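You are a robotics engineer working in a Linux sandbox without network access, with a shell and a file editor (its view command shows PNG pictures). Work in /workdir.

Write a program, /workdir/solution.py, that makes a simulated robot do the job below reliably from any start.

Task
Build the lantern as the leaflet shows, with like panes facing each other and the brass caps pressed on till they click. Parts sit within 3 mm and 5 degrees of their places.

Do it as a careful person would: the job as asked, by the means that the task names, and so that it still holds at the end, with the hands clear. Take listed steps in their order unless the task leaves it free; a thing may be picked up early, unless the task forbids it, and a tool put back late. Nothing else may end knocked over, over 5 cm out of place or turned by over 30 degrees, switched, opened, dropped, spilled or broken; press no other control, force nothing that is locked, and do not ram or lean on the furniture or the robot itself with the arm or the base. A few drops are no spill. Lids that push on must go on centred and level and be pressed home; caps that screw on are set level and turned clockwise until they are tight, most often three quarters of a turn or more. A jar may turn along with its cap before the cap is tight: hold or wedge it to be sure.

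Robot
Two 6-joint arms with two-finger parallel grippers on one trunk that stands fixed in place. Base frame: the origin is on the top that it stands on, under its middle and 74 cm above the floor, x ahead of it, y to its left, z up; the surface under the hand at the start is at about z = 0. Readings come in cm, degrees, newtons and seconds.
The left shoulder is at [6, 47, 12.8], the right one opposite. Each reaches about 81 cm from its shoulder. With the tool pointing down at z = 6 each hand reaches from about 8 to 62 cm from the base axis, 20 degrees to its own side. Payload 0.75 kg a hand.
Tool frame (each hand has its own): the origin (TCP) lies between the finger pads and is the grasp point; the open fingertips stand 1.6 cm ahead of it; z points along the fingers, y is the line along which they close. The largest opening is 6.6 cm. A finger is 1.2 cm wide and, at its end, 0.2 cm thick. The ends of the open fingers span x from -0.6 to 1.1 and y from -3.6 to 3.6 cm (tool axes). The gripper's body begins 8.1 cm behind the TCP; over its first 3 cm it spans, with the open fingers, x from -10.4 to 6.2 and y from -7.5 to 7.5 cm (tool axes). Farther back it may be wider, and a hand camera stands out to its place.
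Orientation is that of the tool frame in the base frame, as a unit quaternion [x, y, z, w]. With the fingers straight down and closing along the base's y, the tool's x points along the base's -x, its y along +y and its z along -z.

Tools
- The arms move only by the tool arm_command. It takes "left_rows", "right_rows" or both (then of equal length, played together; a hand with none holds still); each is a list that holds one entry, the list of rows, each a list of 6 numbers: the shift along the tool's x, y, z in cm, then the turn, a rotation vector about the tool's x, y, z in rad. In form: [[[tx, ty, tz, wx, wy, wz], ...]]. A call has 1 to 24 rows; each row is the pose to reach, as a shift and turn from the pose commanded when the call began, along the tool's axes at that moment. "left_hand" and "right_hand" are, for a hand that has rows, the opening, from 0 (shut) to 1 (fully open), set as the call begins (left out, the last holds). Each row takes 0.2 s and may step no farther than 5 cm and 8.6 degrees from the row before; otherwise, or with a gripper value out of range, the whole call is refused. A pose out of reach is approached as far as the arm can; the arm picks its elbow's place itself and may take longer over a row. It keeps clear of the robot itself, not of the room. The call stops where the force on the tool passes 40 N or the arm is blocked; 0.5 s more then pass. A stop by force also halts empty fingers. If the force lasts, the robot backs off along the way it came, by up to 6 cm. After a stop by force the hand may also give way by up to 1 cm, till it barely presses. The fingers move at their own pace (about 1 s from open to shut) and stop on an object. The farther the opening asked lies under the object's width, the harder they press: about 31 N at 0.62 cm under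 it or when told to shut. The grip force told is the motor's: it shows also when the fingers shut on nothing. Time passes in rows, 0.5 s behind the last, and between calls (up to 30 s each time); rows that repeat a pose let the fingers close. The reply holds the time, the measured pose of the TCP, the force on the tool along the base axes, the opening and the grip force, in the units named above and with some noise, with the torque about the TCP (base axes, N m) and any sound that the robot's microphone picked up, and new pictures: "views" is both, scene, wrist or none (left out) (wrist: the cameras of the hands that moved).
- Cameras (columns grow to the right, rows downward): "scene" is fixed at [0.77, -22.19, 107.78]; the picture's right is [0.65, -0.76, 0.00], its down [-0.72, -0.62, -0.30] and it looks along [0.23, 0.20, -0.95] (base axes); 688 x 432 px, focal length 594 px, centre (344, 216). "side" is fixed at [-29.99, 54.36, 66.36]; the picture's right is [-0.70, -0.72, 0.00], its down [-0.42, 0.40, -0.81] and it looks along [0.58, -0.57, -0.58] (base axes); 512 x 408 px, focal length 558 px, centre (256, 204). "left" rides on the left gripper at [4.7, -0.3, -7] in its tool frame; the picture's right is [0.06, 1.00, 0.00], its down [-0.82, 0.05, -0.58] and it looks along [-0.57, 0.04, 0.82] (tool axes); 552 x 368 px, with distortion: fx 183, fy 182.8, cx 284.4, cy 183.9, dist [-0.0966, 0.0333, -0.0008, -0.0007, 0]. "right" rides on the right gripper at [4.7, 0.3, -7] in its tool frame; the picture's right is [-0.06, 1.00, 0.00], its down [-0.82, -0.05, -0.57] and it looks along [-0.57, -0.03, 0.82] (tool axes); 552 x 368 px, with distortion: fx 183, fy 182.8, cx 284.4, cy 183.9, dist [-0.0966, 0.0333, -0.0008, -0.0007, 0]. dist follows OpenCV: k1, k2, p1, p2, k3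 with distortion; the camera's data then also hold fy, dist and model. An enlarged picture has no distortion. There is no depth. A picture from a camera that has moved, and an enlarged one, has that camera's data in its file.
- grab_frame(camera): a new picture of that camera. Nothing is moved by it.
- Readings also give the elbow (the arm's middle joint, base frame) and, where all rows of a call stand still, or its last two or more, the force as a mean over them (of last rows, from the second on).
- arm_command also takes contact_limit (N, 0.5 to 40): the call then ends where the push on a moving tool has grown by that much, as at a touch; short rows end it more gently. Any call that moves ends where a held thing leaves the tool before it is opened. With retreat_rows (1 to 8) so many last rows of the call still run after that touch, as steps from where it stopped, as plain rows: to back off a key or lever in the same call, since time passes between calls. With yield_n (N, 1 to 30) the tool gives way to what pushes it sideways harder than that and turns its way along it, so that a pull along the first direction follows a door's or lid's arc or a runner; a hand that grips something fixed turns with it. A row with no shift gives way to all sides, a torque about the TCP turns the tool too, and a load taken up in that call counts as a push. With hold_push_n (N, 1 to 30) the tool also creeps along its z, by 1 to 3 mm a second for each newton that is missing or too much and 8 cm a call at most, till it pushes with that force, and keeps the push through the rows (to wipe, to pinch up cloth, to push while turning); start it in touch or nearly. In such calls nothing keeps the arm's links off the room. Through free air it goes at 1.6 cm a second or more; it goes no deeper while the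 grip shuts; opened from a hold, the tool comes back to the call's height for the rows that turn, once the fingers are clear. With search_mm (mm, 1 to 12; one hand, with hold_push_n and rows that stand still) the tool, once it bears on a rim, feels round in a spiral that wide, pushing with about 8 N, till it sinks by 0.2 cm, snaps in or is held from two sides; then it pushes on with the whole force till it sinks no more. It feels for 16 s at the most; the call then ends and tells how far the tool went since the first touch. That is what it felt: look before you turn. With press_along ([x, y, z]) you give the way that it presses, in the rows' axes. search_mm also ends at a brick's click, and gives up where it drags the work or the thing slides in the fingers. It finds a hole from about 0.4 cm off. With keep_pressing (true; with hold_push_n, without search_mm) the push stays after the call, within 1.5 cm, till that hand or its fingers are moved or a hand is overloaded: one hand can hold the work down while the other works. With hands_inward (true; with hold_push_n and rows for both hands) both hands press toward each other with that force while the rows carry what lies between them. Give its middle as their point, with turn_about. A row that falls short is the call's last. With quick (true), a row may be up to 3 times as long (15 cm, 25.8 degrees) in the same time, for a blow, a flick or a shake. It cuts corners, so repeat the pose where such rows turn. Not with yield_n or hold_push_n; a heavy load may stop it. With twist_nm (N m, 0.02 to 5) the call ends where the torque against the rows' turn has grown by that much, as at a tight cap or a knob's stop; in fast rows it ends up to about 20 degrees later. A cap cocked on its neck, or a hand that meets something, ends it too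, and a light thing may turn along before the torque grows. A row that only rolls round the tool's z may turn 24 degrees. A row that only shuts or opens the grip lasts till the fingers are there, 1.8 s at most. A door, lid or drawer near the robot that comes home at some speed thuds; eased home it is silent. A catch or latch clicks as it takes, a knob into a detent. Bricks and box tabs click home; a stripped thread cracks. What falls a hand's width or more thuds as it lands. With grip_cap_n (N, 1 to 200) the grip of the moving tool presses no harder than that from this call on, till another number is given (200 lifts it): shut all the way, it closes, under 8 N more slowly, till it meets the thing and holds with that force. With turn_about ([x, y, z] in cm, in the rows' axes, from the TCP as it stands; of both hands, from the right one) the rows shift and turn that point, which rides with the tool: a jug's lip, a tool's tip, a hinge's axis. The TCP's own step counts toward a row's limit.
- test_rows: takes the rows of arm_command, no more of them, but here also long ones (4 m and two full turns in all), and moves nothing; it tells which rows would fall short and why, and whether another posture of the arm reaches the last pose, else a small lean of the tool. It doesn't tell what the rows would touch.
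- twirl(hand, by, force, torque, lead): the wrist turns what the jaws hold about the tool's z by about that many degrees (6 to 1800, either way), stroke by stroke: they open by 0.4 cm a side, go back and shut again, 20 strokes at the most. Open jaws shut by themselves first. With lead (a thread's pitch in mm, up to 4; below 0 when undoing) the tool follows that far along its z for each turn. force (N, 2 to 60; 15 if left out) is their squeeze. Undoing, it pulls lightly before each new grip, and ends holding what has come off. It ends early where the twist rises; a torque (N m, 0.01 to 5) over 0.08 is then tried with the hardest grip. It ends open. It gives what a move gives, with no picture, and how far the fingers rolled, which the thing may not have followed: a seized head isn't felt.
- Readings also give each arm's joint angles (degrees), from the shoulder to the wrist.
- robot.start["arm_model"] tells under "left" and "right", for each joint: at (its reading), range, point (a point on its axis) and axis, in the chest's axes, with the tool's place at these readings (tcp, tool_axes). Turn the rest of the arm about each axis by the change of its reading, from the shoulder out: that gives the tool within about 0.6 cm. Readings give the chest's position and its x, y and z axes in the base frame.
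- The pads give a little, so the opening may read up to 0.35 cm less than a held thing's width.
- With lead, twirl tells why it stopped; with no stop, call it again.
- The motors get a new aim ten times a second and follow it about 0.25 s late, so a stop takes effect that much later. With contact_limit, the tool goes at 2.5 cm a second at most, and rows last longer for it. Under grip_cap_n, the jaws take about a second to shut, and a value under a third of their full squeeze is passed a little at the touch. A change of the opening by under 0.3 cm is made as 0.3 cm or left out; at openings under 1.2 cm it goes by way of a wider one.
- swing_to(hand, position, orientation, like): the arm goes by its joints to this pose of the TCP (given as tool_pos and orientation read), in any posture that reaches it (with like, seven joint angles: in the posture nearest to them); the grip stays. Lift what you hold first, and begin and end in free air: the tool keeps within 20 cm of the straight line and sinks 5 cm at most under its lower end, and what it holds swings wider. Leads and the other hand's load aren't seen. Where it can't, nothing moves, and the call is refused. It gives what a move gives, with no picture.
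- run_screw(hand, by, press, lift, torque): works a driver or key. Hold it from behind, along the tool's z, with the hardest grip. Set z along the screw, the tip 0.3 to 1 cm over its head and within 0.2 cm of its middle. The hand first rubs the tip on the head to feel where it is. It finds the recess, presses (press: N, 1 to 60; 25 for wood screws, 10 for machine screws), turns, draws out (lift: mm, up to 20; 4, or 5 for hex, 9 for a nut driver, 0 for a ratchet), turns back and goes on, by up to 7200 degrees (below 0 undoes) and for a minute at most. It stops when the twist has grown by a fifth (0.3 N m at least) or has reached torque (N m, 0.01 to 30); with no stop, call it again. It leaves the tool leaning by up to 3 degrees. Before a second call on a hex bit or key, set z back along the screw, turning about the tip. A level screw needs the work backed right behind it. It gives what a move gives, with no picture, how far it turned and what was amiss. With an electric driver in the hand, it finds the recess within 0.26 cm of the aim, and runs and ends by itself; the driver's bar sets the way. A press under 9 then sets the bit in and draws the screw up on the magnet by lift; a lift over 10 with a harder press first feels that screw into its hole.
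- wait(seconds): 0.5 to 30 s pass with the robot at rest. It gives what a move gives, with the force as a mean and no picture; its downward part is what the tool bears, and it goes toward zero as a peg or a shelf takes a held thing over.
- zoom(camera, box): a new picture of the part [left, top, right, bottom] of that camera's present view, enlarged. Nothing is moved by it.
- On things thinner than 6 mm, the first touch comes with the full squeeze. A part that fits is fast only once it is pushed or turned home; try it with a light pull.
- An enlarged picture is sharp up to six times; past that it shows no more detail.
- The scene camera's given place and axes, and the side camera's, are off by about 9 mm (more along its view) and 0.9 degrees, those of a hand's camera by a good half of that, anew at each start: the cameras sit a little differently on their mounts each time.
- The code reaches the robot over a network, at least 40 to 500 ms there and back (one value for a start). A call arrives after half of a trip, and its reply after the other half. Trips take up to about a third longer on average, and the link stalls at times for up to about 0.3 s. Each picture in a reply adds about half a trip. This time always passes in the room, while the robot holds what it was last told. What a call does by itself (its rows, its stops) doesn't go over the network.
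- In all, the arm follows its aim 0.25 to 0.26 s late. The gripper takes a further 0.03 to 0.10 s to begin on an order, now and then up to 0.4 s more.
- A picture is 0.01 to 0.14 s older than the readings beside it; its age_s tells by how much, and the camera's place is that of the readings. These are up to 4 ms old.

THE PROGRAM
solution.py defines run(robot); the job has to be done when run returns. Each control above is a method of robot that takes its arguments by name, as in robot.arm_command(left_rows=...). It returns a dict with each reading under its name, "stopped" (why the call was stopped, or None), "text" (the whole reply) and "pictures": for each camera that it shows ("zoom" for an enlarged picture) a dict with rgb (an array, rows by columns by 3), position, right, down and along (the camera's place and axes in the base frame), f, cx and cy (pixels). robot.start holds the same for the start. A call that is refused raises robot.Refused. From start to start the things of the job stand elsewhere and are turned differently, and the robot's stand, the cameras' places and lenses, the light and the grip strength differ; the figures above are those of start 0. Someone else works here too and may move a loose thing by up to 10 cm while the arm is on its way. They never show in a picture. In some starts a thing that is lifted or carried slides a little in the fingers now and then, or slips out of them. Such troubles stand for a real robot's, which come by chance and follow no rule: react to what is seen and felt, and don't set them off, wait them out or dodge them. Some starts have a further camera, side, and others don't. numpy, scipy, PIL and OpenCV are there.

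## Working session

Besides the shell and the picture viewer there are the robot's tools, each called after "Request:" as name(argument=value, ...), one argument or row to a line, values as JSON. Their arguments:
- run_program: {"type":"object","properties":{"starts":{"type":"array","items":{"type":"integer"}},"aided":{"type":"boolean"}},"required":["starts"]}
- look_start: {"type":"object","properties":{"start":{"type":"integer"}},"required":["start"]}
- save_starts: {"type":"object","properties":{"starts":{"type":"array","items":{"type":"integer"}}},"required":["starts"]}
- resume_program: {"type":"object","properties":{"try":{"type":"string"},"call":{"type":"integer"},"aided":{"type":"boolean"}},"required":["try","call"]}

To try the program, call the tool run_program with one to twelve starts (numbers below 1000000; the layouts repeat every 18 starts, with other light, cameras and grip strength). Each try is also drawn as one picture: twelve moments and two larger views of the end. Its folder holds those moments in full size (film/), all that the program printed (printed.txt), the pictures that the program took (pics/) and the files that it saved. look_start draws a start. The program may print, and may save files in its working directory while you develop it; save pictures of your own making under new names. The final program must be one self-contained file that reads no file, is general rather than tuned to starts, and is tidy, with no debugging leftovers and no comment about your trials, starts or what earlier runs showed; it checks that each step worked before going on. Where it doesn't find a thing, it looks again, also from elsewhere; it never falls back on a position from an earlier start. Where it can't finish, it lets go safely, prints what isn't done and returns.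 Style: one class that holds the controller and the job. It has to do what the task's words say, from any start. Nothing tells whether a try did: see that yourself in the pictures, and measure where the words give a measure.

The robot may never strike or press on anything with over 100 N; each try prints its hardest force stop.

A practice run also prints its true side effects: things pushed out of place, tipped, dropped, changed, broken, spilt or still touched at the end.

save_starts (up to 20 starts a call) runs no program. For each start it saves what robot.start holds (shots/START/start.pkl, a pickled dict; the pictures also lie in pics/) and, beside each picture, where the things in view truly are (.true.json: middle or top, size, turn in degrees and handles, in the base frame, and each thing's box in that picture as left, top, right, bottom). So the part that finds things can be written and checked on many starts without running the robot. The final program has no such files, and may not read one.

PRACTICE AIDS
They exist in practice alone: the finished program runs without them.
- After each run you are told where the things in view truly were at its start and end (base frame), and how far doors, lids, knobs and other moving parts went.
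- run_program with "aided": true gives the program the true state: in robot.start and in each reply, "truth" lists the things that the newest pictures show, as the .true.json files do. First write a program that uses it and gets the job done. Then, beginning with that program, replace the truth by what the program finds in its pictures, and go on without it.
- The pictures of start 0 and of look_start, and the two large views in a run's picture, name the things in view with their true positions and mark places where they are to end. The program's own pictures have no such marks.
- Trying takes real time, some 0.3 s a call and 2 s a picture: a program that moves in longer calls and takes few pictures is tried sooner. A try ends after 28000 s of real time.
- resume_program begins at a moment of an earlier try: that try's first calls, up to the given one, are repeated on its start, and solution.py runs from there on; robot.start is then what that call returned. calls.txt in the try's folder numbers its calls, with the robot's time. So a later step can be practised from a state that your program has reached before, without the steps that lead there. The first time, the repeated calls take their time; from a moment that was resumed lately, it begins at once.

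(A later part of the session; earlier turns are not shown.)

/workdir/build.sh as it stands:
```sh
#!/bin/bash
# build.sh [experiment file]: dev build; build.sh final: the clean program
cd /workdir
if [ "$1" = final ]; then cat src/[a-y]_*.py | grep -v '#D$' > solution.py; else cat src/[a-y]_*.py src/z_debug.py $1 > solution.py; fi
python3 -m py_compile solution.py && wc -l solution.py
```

```bash
cd /workdir && sed -n 1600,2100p solution.py; cat src/z_debug.py | head -150; cat x5.py; cat ev.sh
```

```text
        self.watch(arm, self.contact_points(part, goal, site.sink),
                   [self.solve(arm, T) for T in self.stations(part, tool_at(0), site.rise)])
        if arm.held is part:
            self.sight(arm, site, 0.3)
        for attempt, aside in enumerate([(0, 0), (0, 0)] + corner_places(0.1)):
            tip = apply(arm.grip, (0, 0, part.shape.points[:, 2].min()))
            if arm.held is part and attempt == 0:
                self.settle(arm, tool_at(site.rise - 0.4), tip, 0.15, 2)
            if arm.held is part:
                self.settle(arm, tool_at(site.sink + 0.7), tip, 0.12, 2)
            if arm.held is part:
                self.sight(arm, site, 0.1 if attempt == 0 else 0.2)
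                if self.settle(arm, tool_at(site.sink + 0.35), tip, 0.07, 4) > 0.45:
                    break
            if arm.held is part and self.lower(arm, site, tool_at):
                return True
            if arm.held is part:
                rise = site.sink + 0.9 - self.height_over(part, site)
                self.glide(arm, shifted(self.tool(arm), rise * UP), touching=True)
        return False

    def lower(self, arm, site, tool_at):
        """Lowers the held part from just above its site, as long as it meets nothing. Tells whether it is down."""
        part, depth = arm.held, min(site.sink + 0.15, 1.0)
        self.glide(arm, tool_at(site.sink - depth), 0.25, touching=True)
        if self.height_over(part, site) > site.sink - 0.5 * depth:
            return False
        for height in np.arange(-0.2, site.sink - depth, 3.3)[::-1]:
            if arm.held is part and self.height_over(part, site) < height + 4.3:
                self.glide(arm, tool_at(height), 0.7, touching=True)
        if arm.held is part and site.snaps:
            self.press(arm, apply(arm.grip, (0, 0, 0)), 0.3, 15)
            if self.snapped:
                return True
        if arm.held is part:
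            self.sight(arm, site, 0.2)
        return arm.held is part and self.height_over(part, site) < min(site.sink - 0.6 * depth, 1.0)

    def let_go(self, arm):
        """Opens the fingers and draws them back from the part."""
        handling, arm.held = HANDLING[arm.held.kind], None
        self.follow(arm, [arm.q], touching=True)
        self.set_fingers(arm, handling.loose)
        self.glide(arm, self.tool(arm) @ at(0, 0, -handling.back), 0.8)

    def put_back(self, arm):
        """Puts the held part down where it was taken from, or else where the hand has room for that."""
        part = arm.held
        for T in part.haunts[:1] + [turn for T in self.stopovers(part) for turn in self.turns(part, T)]:
            tool, things = T @ inverse(arm.grip), self.without(part)
            reached = strain(self.solve(arm, tool)) < np.inf
            if reached and self.crowding(arm, part, tool, 3, arm.width, things, 0.4) < np.inf:
                part.haunts = [T]
                self.put(arm, T, self.site(part, T.copy, sink=RACK_DEPTH))
                break
        if arm.held:
            self.let_go(arm)

    def sits(self, part, site):
        """Looks at a part that has been let go. Tells whether it sits where it belongs."""
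        goal = part.T = self.target_of(part, site)
        points = apply(goal, part.shape.points[::4])
        points = points[~hidden(goal[:3, 3] + 99 * UP, points, [self.base])]
        views = self.pictures_of(points, self.around(goal, part.kind, 2.5), without=part)
        self.measure(views, [(part, spread((0.1, 0.1, 0.3), (0.7, 0.7, 2)))] + site.doubts)
        self.without_spin(part, goal)
        part.lost = part.match < 0.4
        return not part.lost and self.is_at(part, site)

    def is_at(self, part, site):
        """No part sinks below its seat, and a pane slides all the way down: its height shows only roughly."""
        miss = offset(part.T, self.target_of(part, site))
        miss[2] = max(miss[2] - 0.4 * (part.kind == "pane"), min(miss[2] + 0.15, 0))
        return np.linalg.norm(miss[:3]) < 0.28 and np.degrees(np.linalg.norm(miss[3:])) < 5

    def carry(self, part, plan, site):
        """One try at taking a part to a site. If it won't go in, it is put back."""
        arm = plan.arm
        part.misses.append((arm, plan.grasp))
        part.T, part.haunts, self.snapped = plan.start, [plan.start], False
        if not self.take(part, plan):
            return False
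        seated = self.is_fast(arm) or self.lift(arm, part, plan.lift) and self.put(arm, plan.goal, site)
        if arm.held is part and not seated:
            self.put_back(arm)
        elif np.linalg.norm((part.T - plan.goal)[:2, 3]) < 2:
            part.haunts.insert(0, self.target_of(part, site))
        if arm.held is part:
            self.let_go(arm)
        if not (site.snaps and self.snapped):
            part.lost = not (seated and self.sits(part, site))
        if site.snaps and not self.snapped and not part.lost:
            self.press_dome(part, site)
        if site.snaps and self.snapped:
            part.T, part.lost = self.target_of(part, site), False
        return self.snapped if site.snaps else not part.lost

    def stroke(self, arm, way):
        """Draws the fingertips along tool poses that lie just above a face, and lightly presses them on it."""
        handling = HANDLING["face"]
        tip, back = (0, 0, handling.ahead), at(0, 0, -handling.back)
        if self.travel(arm, self.solve(arm, way[0] @ back), 2.0, handling.wide):
            self.settle(arm, way[0], tip)
            goals = [shifted(T, -1.1 * UP) for T in way]
            if all(self.glide(arm, T, 0.3, touching=True) for T in goals[::2] + goals[-1:]):
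                lag = (apply(way[-1], tip) - apply(self.tool(arm), tip)) * (1, 1, 0)
                self.glide(arm, shifted(goals[-1], lag), 0.3, touching=True)
            self.glide(arm, shifted(self.tool(arm), 1.5 * UP), 0.5, touching=True)
            self.glide(arm, self.tool(arm) @ back, touching=True)

    # ------------------------------------------------------------ snapping caps on

    def press(self, arm, point, give, most):
        """Pushes straight down with this point of the tool, ever harder, till a snap is heard or it gives way."""
        levers = lever_arms(arm.side, arm.q, point) / 100
        rest, start = self.aims_for(arm, arm.q, np.sign(levers)), apply(self.tool(arm), point)[2]
        for force in range(6, most + 1, 3):
            if self.snapped or start - apply(self.tool(arm), point)[2] > give or np.linalg.norm(arm.force) > 28:
                break
            if not self.send(arm, rest + np.outer(force - np.array([2, 1, 0]), levers / STIFFNESS)):
                break
        self.follow(arm, [arm.q], touching=True)

    def press_dome(self, cap, site):
        """Where the grip slides before the cap snaps, the fingertips press on its dome."""
        plan = self.plan(Record(kind="dome", T=cap.T, misses=cap.misses), [cap.T], 0)
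        if plan is None:
            return
        arm, handling = plan.arm, HANDLING["dome"]
        cap.misses.append((arm, plan.grasp))
        over, tip, back = self.target_of(cap, site) @ plan.grasp, (0, 0, handling.ahead), at(0, 0, -handling.back)
        if self.travel(arm, self.solve(arm, over @ back), 2.0, handling.wide):
            self.settle(arm, over, tip, 0.08)
            self.glide(arm, shifted(over, -0.7 * UP), 0.2, touching=True)
            self.press(arm, tip, 0.8, 21)
            self.glide(arm, shifted(self.tool(arm), 1.0 * UP), 0.5, touching=True)
            self.glide(arm, self.tool(arm) @ back, touching=True)

    def is_fast(self, arm):
        """A snap may go unheard, so a cap on the frame is tried with a light pull: if it is on, the frame follows."""
        cap, frame, start = arm.held, self.frame.T, self.tool(arm)
        if cap.kind != "cap" or cap.T[2, 3] < BASE_HEIGHT + POST_HEIGHT:
            return False
        if not self.snapped:
            self.glide(arm, shifted(start, 0.9 * UP), 0.25, touching=True)
        if not self.snapped and arm.held is cap:
            self.frame.T = shifted(frame, 0.4 * UP)
            self.sight(arm, self.site(cap, cap.T.copy, [(self.frame, spread((0.06, 0.06, 0.4), (1.5, 1.5, 0.5)))]), 0.3)
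            self.snapped = (inverse(self.frame.T) @ cap.T)[2, 3] < FRAME_HEIGHT + 0.55
            self.frame.T = frame
        if self.snapped:
            self.glide(arm, shifted(start, -0.2 * UP), 0.25, touching=True)
        return self.snapped

    # ------------------------------------------------------------ getting a part to its site

    def site(self, part, where, doubts=(), sink=None, over=0.0, snaps=False):
        """A place for a part: its pose, what that depends on, and how high the part comes in."""
        sink = HANDLING[part.kind].sink if sink is None else sink
        return Record(where=where, doubts=list(doubts), sink=sink, rise=sink + over + 1.2, snaps=snaps)

    def plan_to(self, part, site, start=None):
        starts = [part.T if start is None else start]
        if part.kind == "pane" and starts[0][2, 2] < 0.7:
            starts.append(starts[0] @ flip(180))
        plans = [self.plan(part, self.turns(part, site.where()), site.rise, T) for T in starts]
        return min(filter(None, plans), key=lambda plan: plan.cost, default=None)

    def stopovers(self, part):
        """Free places where the part can be put down to be taken afresh, the handiest first."""
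        if part.kind == "post":
            poses = [T @ at(0, 0, 0, yaw) for T in POST_RACK for yaw in SQUARE]
        elif part.kind in ROUND:
            places = sorted(itertools.product(range(-22, 6, 2), range(-36, 37, 2)),
                            key=lambda p: np.hypot(p[0] + 6, abs(p[1]) - 20) + 0.1 * abs(p[1] - part.T[1, 3]))
            poses = [at(x, y, floor_under(np.array([[x, y, 2.0]]), self.bodies)[0]) for x, y in places]
        else:
            poses = PANE_RACK if part.kind == "pane" else [FRAME_REST]
        others, found = [b for b in self.without(part) if b.kind not in ("table", "board")], []
        for T in poses:
            body = Record(shape=part.shape, T=T)
            if part.kind in ROUND:
                floor = floor_under(apply(T, ring(part.shape.radius + 1.5, 3, sides=12)), self.bodies)
                if np.ptp(floor) > 0.05 or any(np.linalg.norm((T - F)[:3, 3]) < 7 for F in found + [part.T]):
                    continue
            if least_gap([body], others, 3.0) >= (3.0 if part.kind in ROUND else 0.5):
                found.append(T)
            if len(found) == (6 if part.kind in ROUND else 16):
                break
        return found

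    def rearrange(self, part, site, limit=np.inf):
        """Puts a part down from where taking it to its site costs less than the limit. Tells whether it tried.

        A lying part that can't be stood up from where it is gets laid down elsewhere.
        """
        stops = [self.site(part, T.copy, sink=RACK_DEPTH) for T in self.stopovers(part)]
        options = []
        for stop in stops:
            second = self.plan_to(part, site, stop.where())
            first = second and second.cost < limit and self.plan_to(part, stop)
            if first:
                options.append((first.cost + second.cost, first, stop))
        if not options and part.kind in ("cap", "candle") and part.T[2, 2] < 0.7:
            for stop, heading in itertools.product(stops[:3], (0, 45, -45)):
                lying = stop.where() @ at(0, 0, HANDLING[part.kind].width / 2, heading) @ pose(spin(1, -90))
                stop = self.site(part, lying.copy, sink=RACK_DEPTH)
                first = self.plan_to(part, stop)
                if first:
                    options.append((first.cost + abs(heading) / 90, first, stop))
        if options:
            _, plan, stop = min(options, key=lambda option: option[0])
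            if self.carry(part, plan, stop):
                part.misses = []
        return bool(options)

    def slides(self, pane):
        """Ways in which a fallen pane could be slid till it juts out over an edge, the shortest first."""
        floors = [b for b in self.bodies if b.kind in FLOORS]
        others = self.without(pane, *floors)
        pads = np.array(list(itertools.product((-3.25, 3.25), (0,), (1.1, 5.2, 9.3))))
        room, ways = min(least_gap([pane], others, 0.8), 0.8) - 0.4, []
        for heading in spin(2, np.arange(0, 360, 30))[:, :, 0]:
            way = [pane.T]
            while len(way) < 16:
                T = let_down(pane.shape, shifted(way[-1], heading), floors)
                rise = (apply(T, pane.shape.centre) - apply(way[-1], pane.shape.centre))[2]
                if abs(rise) > 0.4 or least_gap([Record(shape=pane.shape, T=T)], others, 0.8) < room:
                    break
                way = way + [T]
                if len(way) > 2 and (apply(T, pads)[:, 2] - floor_under(apply(T, pads), floors)).max() > 1.5:
                    ways.append(way)
        return sorted(ways, key=len)

    def drag(self, pane):
        """Slides a fallen pane under the fingertips to where a finger gets under it. Tells whether it tried."""
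        face = pose(spin(0, -90 * np.sign(pane.T[2, 1])), pane.shape.centre)
        slots, options = [self.site(pane, T.copy, sink=RACK_DEPTH) for T in self.stopovers(pane)], []
        for way in self.slides(pane)[:60] if slots else ():
            plan = self.plan(Record(kind="face", T=pane.T @ face, misses=[]), [way[-1] @ face], 0)
            short = plan and self.plan_to(pane, slots[0], way[-2])
            second = short and self.plan_to(pane, slots[0], way[-1])
            if second:
                options.append((plan.cost + second.cost + len(way) / 10, plan, way))
            if len(options) == 4:
                break
        if options:
            _, plan, way = min(options, key=lambda option: option[0])
            self.stroke(plan.arm, [T @ face @ plan.grasp for T in way])
            pane.lost, pane.haunts = True, [way[-1]]
        return bool(options)

    def fit(self, part, site):
        """Takes a part to its site, by way of another place if no single grasp will do."""
        for _ in range(8):
            if part.lost and not self.search(part, part.haunts):
                return False
            if self.is_at(part, site) and not site.snaps:
                break
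            plan = self.plan_to(part, site)
            if (plan is None or plan.cost > 4) and self.rearrange(part, site, plan.cost - 1.5 if plan else np.inf):
                continue
            if plan and self.carry(part, plan, site):
                break
            if not plan and not (part.kind == "pane" and self.drag(part)):
                part.lost, part.haunts = True, [part.T]
        else:
            return False
        part.placed, part.lost = True, False
        return True

    # ------------------------------------------------------------ the sites in the lantern

    def base_doubt(self):
        return [(self.base, spread((0.08, 0.08, 0.01), (0.03, 0.03, 0.5)))]
< truncated lines 276-285 >
...GHT, 90 + 90 * CORNERS.index(corner))
        return self.site(post, lambda: self.base.T @ T, self.base_doubt(), over=0.8)

    def groove_site(self, pane, corners):
        posts = [self.posts[corner] for corner in corners]

        def where():
            ends = [apply(a.T, (0, 0, POST_HEIGHT)) + 0.8 * max(a.T[:3, 0], -a.T[:3, 1], key=(b.T - a.T)[:3, 3].dot)
                    for a, b in (posts, posts[::-1])]
            x, y, _ = ends[1] - ends[0]
            return at(*np.mean(ends, 0)[:2], self.base.T[2, 3] + BASE_HEIGHT, np.degrees(np.arctan2(y, x)))

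        return self.site(pane, where, self.base_doubt() + self.post_doubts(corners), over=PIN_HEIGHT - 0.5)

    def pin_site(self, cap, corner):
        return self.site(cap, lambda: at(*apply(self.posts[corner].T, (0, 0, POST_HEIGHT + FRAME_HEIGHT))),
                         self.base_doubt() + self.frame_doubt() + self.post_doubts([corner]), snaps=True)

    # ------------------------------------------------------------ the leaflet's steps

    def get_ready(self):
        """Finds the kit, calibrates both arms on it and finds the loose parts."""
        self.find_board()
        for arm in self.arms:
            self.take_aim(arm, arm.q + (0, -4, 0, 0, 0, 0))
        for arm in self.arms:
            self.travel(arm, HOME, 5.0, FULL_OPENING)
        views = []
        for arm in self.arms:
            views += self.calibrate(arm)
            if len(arm.sightings) < 5:
                return False
            if arm is self.arms[0]:
                self.robot_pose[:] = self.robot_pose @ at(*arm.calibration[8:10], 0)
                arm.calibration[8:10] = 0
        views = [view for view in views if view.match > 0.5] + next(self.overviews())
        panes = sorted(self.all_of("pane"), key=lambda pane: self.tint_share(pane, views, "teal")
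                       - self.tint_share(pane, views, "orange"))
        for pane, tint in zip(panes, ("orange", "orange", "teal", "teal")):
            pane.tint = tint
        for part in (self.lid, self.candle, *self.caps):
            self.search(part, views=views)
        return True

    def make_room(self):
        """Moves caps and lid away that could hardly be taken once the lantern stands."""
        for part in (self.lid, *self.caps):
            if part.lost or np.linalg.norm((part.T - self.base.T)[:2, 3]) > 19:
                continue
            top = self.base.T @ at(0, 0, BASE_HEIGHT + POST_HEIGHT + FRAME_HEIGHT)
            site, now = self.site(part, top.copy), self.bodies
            self.bodies = [b for b in now if b.kind not in ("post", "pane", "frame")]
            self.add("lantern", self.base.T)
            plan = self.plan_to(part, site)
            self.bodies = now
            if plan is None or plan.cost > 2.5:
                self.rearrange(part, site)

    def put_candle(self):
        recess = at(0, 0, BASE_HEIGHT - RECESS_DEPTH)
        return self.fit(self.candle, self.site(self.candle, lambda: self.base.T @ recess, self.base_doubt()))

    def stand_posts(self):
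        posts = self.all_of("post")
        for corner in ((1, -1), (-1, -1), (1, 1), (-1, 1)):
            self.make_room()
            plans = [(post, self.plan_to(post, self.socket_site(post, corner))) for post in posts if not post.placed]
            for post, _ in sorted(plans, key=lambda pair: pair[1].cost if pair[1] else 99 - pair[0].T[1, 3]):
                if self.fit(post, self.socket_site(post, corner)):
                    self.posts[corner] = post
                    break
            else:
                return False
        return True

    def posts_stand(self):
        """A part that jams can pull a post out, so a post that the last pictures lacked is looked at again."""
        for corner, post in self.posts.items():
            if post.count > 80 and post.match < 0.3:
                self.sits(post, self.socket_site(post, corner))
                if post.count > 80 and post.match < 0.3:
                    print("A post has come out of its socket.")
                    return False
        return True

    def slide_in_panes(self):
        """Goes round the lantern with the two colours in turn. A pane that can't be had waits for the others."""
        sides = (((-1, 1), (1, 1)), ((1, -1), (1, 1)), ((-1, -1), (1, -1)), ((-1, -1), (-1, 1)))
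        panes = sorted(self.all_of("pane"), key=lambda pane: -pane.T[1, 3])
        first, second = [[pane for pane in panes if (pane.tint == panes[0].tint) == like] for like in (True, False)]
        for pane, side in list(zip((first[0], second[0], first[1], second[1]), sides)) * 2:
            if not pane.placed:
                self.fit(pane, self.groove_site(pane, side))
                if not self.posts_stand():
                    return False
        return all(pane.placed for pane in panes)

    def lay_frame(self):
        def where():
            middle = np.mean([apply(post.T, (0, 0, POST_HEIGHT + 1.5)) for post in self.posts.values()], 0)
            return pose(self.base.T[:3, :3], (*middle[:2], self.base.T[2, 3] + BASE_HEIGHT + POST_HEIGHT))

        site = self.site(self.frame, where, self.base_doubt() + self.post_doubts(CORNERS))
        return self.fit(self.frame, site) and self.posts_stand()

    def press_on_caps(self):
        costs = {}
        for (k, cap), corner in itertools.product(enumerate(self.caps), CORNERS):
            plan = not cap.lost and self.plan_to(cap, self.pin_site(cap, corner))
            costs[k, corner] = min(plan.cost, 6) if plan else 6
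        corners = min(itertools.permutations(CORNERS), key=lambda order: sum(costs[pair] for pair in enumerate(order)))
        return all([self.fit(self.caps[k], self.pin_site(self.caps[k], corner))
                    for k, corner in sorted(enumerate(corners), key=costs.get)])

    def put_lid(self):
        hole = at(0, 0, FRAME_HEIGHT - PLUG_HEIGHT)
        return self.fit(self.lid, self.site(self.lid, lambda: self.frame.T @ hole,
                                            self.base_doubt() + self.frame_doubt(), over=1.5))

    def build(self):
        steps = [("find the kit", self.get_ready), ("set the candle in the base", self.put_candle),
                 ("stand the posts", self.stand_posts), ("slide in the panes", self.slide_in_panes),
                 ("lay the top frame on", self.lay_frame), ("press the caps on", self.press_on_caps),
                 ("put the lid on", self.put_lid)]
        try:
            while steps and steps[0][1]():
                steps.pop(0)
        except self.robot.Refused as refusal:
            print("The robot refused a call:", refusal)
        for arm in self.arms:
            if arm.held:
                self.put_back(arm)
            self.travel(arm, HOME)
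        print("Not done: " + ", ".join(name for name, _ in steps) + "." if steps else "The lantern is built.")


def run(robot):
    LanternBuilder(robot).build()

# ======== development hooks
import pickle, time, os, traceback, copy
np.set_printoptions(precision=2, suppress=True, linewidth=200)
DBG = Record(n=0, clock=0, me=None, save=True)
def overlay(view, bodies, sc=1, step=4, col=(0, 255, 0), im=None):
    if im is None: im = cv2.resize(view.rgb[:, :, ::-1], None, fx=sc, fy=sc, interpolation=cv2.INTER_CUBIC)
    for b in bodies:
        p, d = visible_edges(view, b, bodies, step)
        for u in project(view, apply(b.T, p)) * sc: im[int(u[1]), int(u[0])] = col
    return im
def deg6(o): return np.r_[o[:3], np.degrees(o[3:])]
def slim(v):
    return Record(**{k: x for k, x in vars(v).items() if k not in ('maps', 'image')})
_adjust = adjust
def adjust(views, bodies, free, *a, **k):
    _adjust(views, bodies, free, *a, **k)
    if not DBG.save: return
    DBG.n += 1
    os.makedirs('ov', exist_ok=True)
    print('  [%d] t=%.0f' % (DBG.n, DBG.clock), ' '.join('%s %.2f/%d d%.2f' % (v.name, v.match, v.count, np.linalg.norm(offset(v.T, v.prior)[:3])) for v in views),
          '|', ' '.join('%s %.2f/%d %s' % (b.kind, b.match, b.count, deg6(offset(b.T, b.prior))) for b in free))
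    cv2.imwrite('ov/%03d.jpg' % DBG.n, np.hstack([cv2.copyMakeBorder(overlay(v, bodies), 0, max(w.size[1] for w in views) - v.size[1], 0, 0, 0) for v in views]), [cv2.IMWRITE_JPEG_QUALITY, 92, cv2.IMWRITE_JPEG_SAMPLING_FACTOR, cv2.IMWRITE_JPEG_SAMPLING_FACTOR_444])
_read = LanternBuilder.read
def read(self, reply):
    DBG.clock = reply['clock']; DBG.last = reply
    extra = [l for l in reply['text'].split('\n') if l.strip() and not (l.startswith(('left_', 'right_', 'chest', 'clock')) or 'joints allow' in l or 'head pan' in l or 'stops so far' in l)]
    if reply['stopped'] or extra: print('  !! t=%.0f' % DBG.clock, reply['stopped'], extra)
    _read(self, reply)
LanternBuilder.read = read
def quiet(name):
    f = getattr(LanternBuilder, name)
    def g(self, *a, **k):
        old, DBG.save = DBG.save, False
        try: return f(self, *a, **k)
        finally: DBG.save = old
    setattr(LanternBuilder, name, g)
quiet('find_board')
import sys
_log = open('log.txt', 'w', buffering=1)
_print = print
def print(*a, **k): _print(*a, file=_log, **k)
def add_truth(me):
    th = me.robot.start['truth']; b = np.array([t for t in th if t['name'] == 'lantern base'][0]['centre']) * [1, 1, 0]
    for t in th:
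        k = t['name'].split()[-1]
        if k in ROUND and t['tilt'] < 45: me.add(k, at(*(np.array(t['centre']) - b - UP * t['size'][2] / 2)))
def dump(me, name='state.pkl', **more):
    more.update(board_colours=me.board_colours)
    pickle.dump(dict(bodies=me.bodies, arms=me.arms, robot_pose=me.robot_pose, cameras=me.cameras, **more), open(name, 'wb'))

def tell_truth(me, body):
    th = DBG.truth
    if not th: return
    o = DBG.origin
    near = [t for t in th if t['name'].split()[-1] == body.kind]
    if not near: return
    c = apply(body.T, body.shape.centre)
    t = min(near, key=lambda t: np.linalg.norm(np.array(t['centre']) - o - c))
    print('      truth', body.kind, np.array(t['centre']) - o, 'yaw', t['yaw'], 'tilt', t['tilt'], '| est', c, 'yaw %.1f tilt %.1f' % (np.degrees(np.arctan2(body.T[1, 0], body.T[0, 0])), angle_between(body.T[:3, 2], UP)))
DBG.truth = None
_look = LanternBuilder.look
def look(self, *a, **k):
    zoom = self.robot.zoom
    def z(**kw):
        r = zoom(**kw); DBG.truth = r.get('truth'); DBG.clock = r.get('clock', DBG.clock); return r
    self.robot = Record(start=self.robot.start, zoom=z, real=self.robot)
    try: return _look(self, *a, **k)
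    finally: self.robot = self.robot.real
LanternBuilder.look = look
_measure = LanternBuilder.measure
def measure(self, views, doubts):
    _measure(self, views, doubts)
    if DBG.save and doubts: tell_truth(self, doubts[0][0])
LanternBuilder.measure = measure
def traced(name):
    f = getattr(LanternBuilder, name)
    def g(self, *a, **k):
        t0, c0 = DBG.clock, time.process_time()
        r = f(self, *a, **k)
        print('  <%s> t=%.0f..%.0f cpu %.1f -> %s' % (name, t0, DBG.clock, time.process_time() - c0, r if isinstance(r, (bool, float, np.bool_, type(None))) else '.'))
        return r
    setattr(LanternBuilder, name, g)
for _n in ('take', 'put', 'sits', 'settle', 'travel', 'post_hand', 'examine'): traced(_n)

_likeliest = LanternBuilder.likeliest
def likeliest(self, part, views, guesses, doubt):
    old, DBG.save = DBG.save, False
    try: s = _likeliest(self, part, views, guesses, doubt)
    finally: DBG.save = old
    if DBG.save:
        print('   likeliest', part.kind, len(guesses), 'score %.2f tint %.2f' % (s, self.tint_share(part, views)), apply(part.T, part.shape.centre), part.T[:3, 2], [v.name for v in views])
        DBG.n += 1
        if len(guesses) > 1 or part.kind == 'post' and doubt[0, 0] > 0.01: pickle.dump(dict(views=[slim(v) for v in views], guesses=guesses, doubt=doubt, part=part, bodies=self.bodies, colours=self.board_colours), open('ov/like%03d.pkl' % DBG.n, 'wb'))
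        if len(guesses) == 1 and doubt[0, 0] > 0.01: cv2.imwrite('ov/%03d_%s.jpg' % (DBG.n, part.kind), np.hstack([cv2.copyMakeBorder(overlay(v, [part]), 0, max(w.size[1] for w in views) - v.size[1], 0, 0, 0) for v in views]), [cv2.IMWRITE_JPEG_QUALITY, 92, cv2.IMWRITE_JPEG_SAMPLING_FACTOR, cv2.IMWRITE_JPEG_SAMPLING_FACTOR_444])
    return s
LanternBuilder.likeliest = likeliest

class Counting:
    def __init__(self, robot, n=0): self.real, self.start, self.Refused = robot, robot.start, robot.Refused; DBG.calls = n
    def __getattr__(self, name):
        f = getattr(self.real, name)
        def g(**k):
            DBG.calls += 1; return f(**k)
        return g
def snapshot(me):
    os.makedirs('st', exist_ok=True)
    pickle.dump({k: v for k, v in vars(me).items() if k != 'robot' and not callable(v)}, open('st/%04d.pkl' % DBG.calls, 'wb')); print('STATE', DBG.calls, 't=%.0f' % DBG.clock)
def restore(robot, run, n):
    me = LanternBuilder.__new__(LanternBuilder); vars(me).update(pickle.load(open('/workdir/runs/%s/st/%04d.pkl' % (run, n), 'rb')))
    me.robot = Counting(robot, n); return me
_fit = LanternBuilder.fit
def fit(self, part, site):
    if DBG.save: snapshot(self)
    return _fit(self, part, site)
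LanternBuilder.fit = fit
for _n in ('press', 'search', 'fit'): traced(_n)
def guarded(robot, job, me=None):
    me = me or LanternBuilder(Counting(robot)); t0 = time.process_time()
    th = robot.start.get('truth')
    if th:
        b = [t for t in th if t['name'] == 'lantern base']
        DBG.origin = np.array(b[0]['centre'] if b else inverse(me.robot_pose)[:3, 3].round(1)) * [1, 1, 0]
    try: job(me)
    except Exception: traceback.print_exc(file=_log); _print('EXC')
    finally:
        snapshot(me); L = open('log.txt').read()
        _print([l for l in L.split('\n') if l.startswith(('Not done', 'The lantern'))], 'snaps', L.count('heard: snap'), 'cpu %.0f' % (time.process_time() - t0))
def resumed(robot):
    import glob
    for f in sorted(glob.glob('/workdir/runs/*/st/*.pkl'), reverse=True):
        run, n = f.split('/')[3], int(f[-8:-4])
        try: C = [l.split() for l in open('/workdir/runs/%s/calls.txt' % run) if l[0].isdigit()]
        except OSError: continue
        c = [c for c in C if int(c[0]) == n]
        if c and abs(float(c[0][1]) - robot.start.get('clock', -1)) < 0.06:
            me = restore(robot, run, n)
            if abs(me.arms[0].q - np.delete(robot.start['left_joint angles'], 2)).max() < 0.5: print('RESUMED', run, n); return me
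def resumed_named(robot):
    return restore(robot, *[f(x) for f, x in zip((str, int), open('/workdir/v/n').read().split())])
def run(robot): guarded(robot, lambda me: me.build())
#!/bin/bash
# unusual events of runs
for d in "$@"; do echo "== $d"; grep -E '^(FIT|REARR|Not|Trace)|!!|<(take|put|sits|search|fit)>.*False|Error' $d/log.txt | grep -v 'head pan' | grep -v -E "None \['heard: snap'\]" | sed -E 's/np.float64//; s/array//g; s/ +/ /g; s/cpu [0-9.]+ //' | awk '/^FIT/{last=$2; next} /!!/{print "  ["last"]" substr($0,1,95); next} {print "  ["last"]" substr($0,1,60)}'; done
```

```bash
cd /workdir && rm -rf v/src_f && cp -r src v/src_f && ./build.sh x5.py && df -h /workdir | tail -1 && du -sh runs
```

```text
2176 solution.py
/dev/vda        252G   13G   69G  16% /
12G	runs
```

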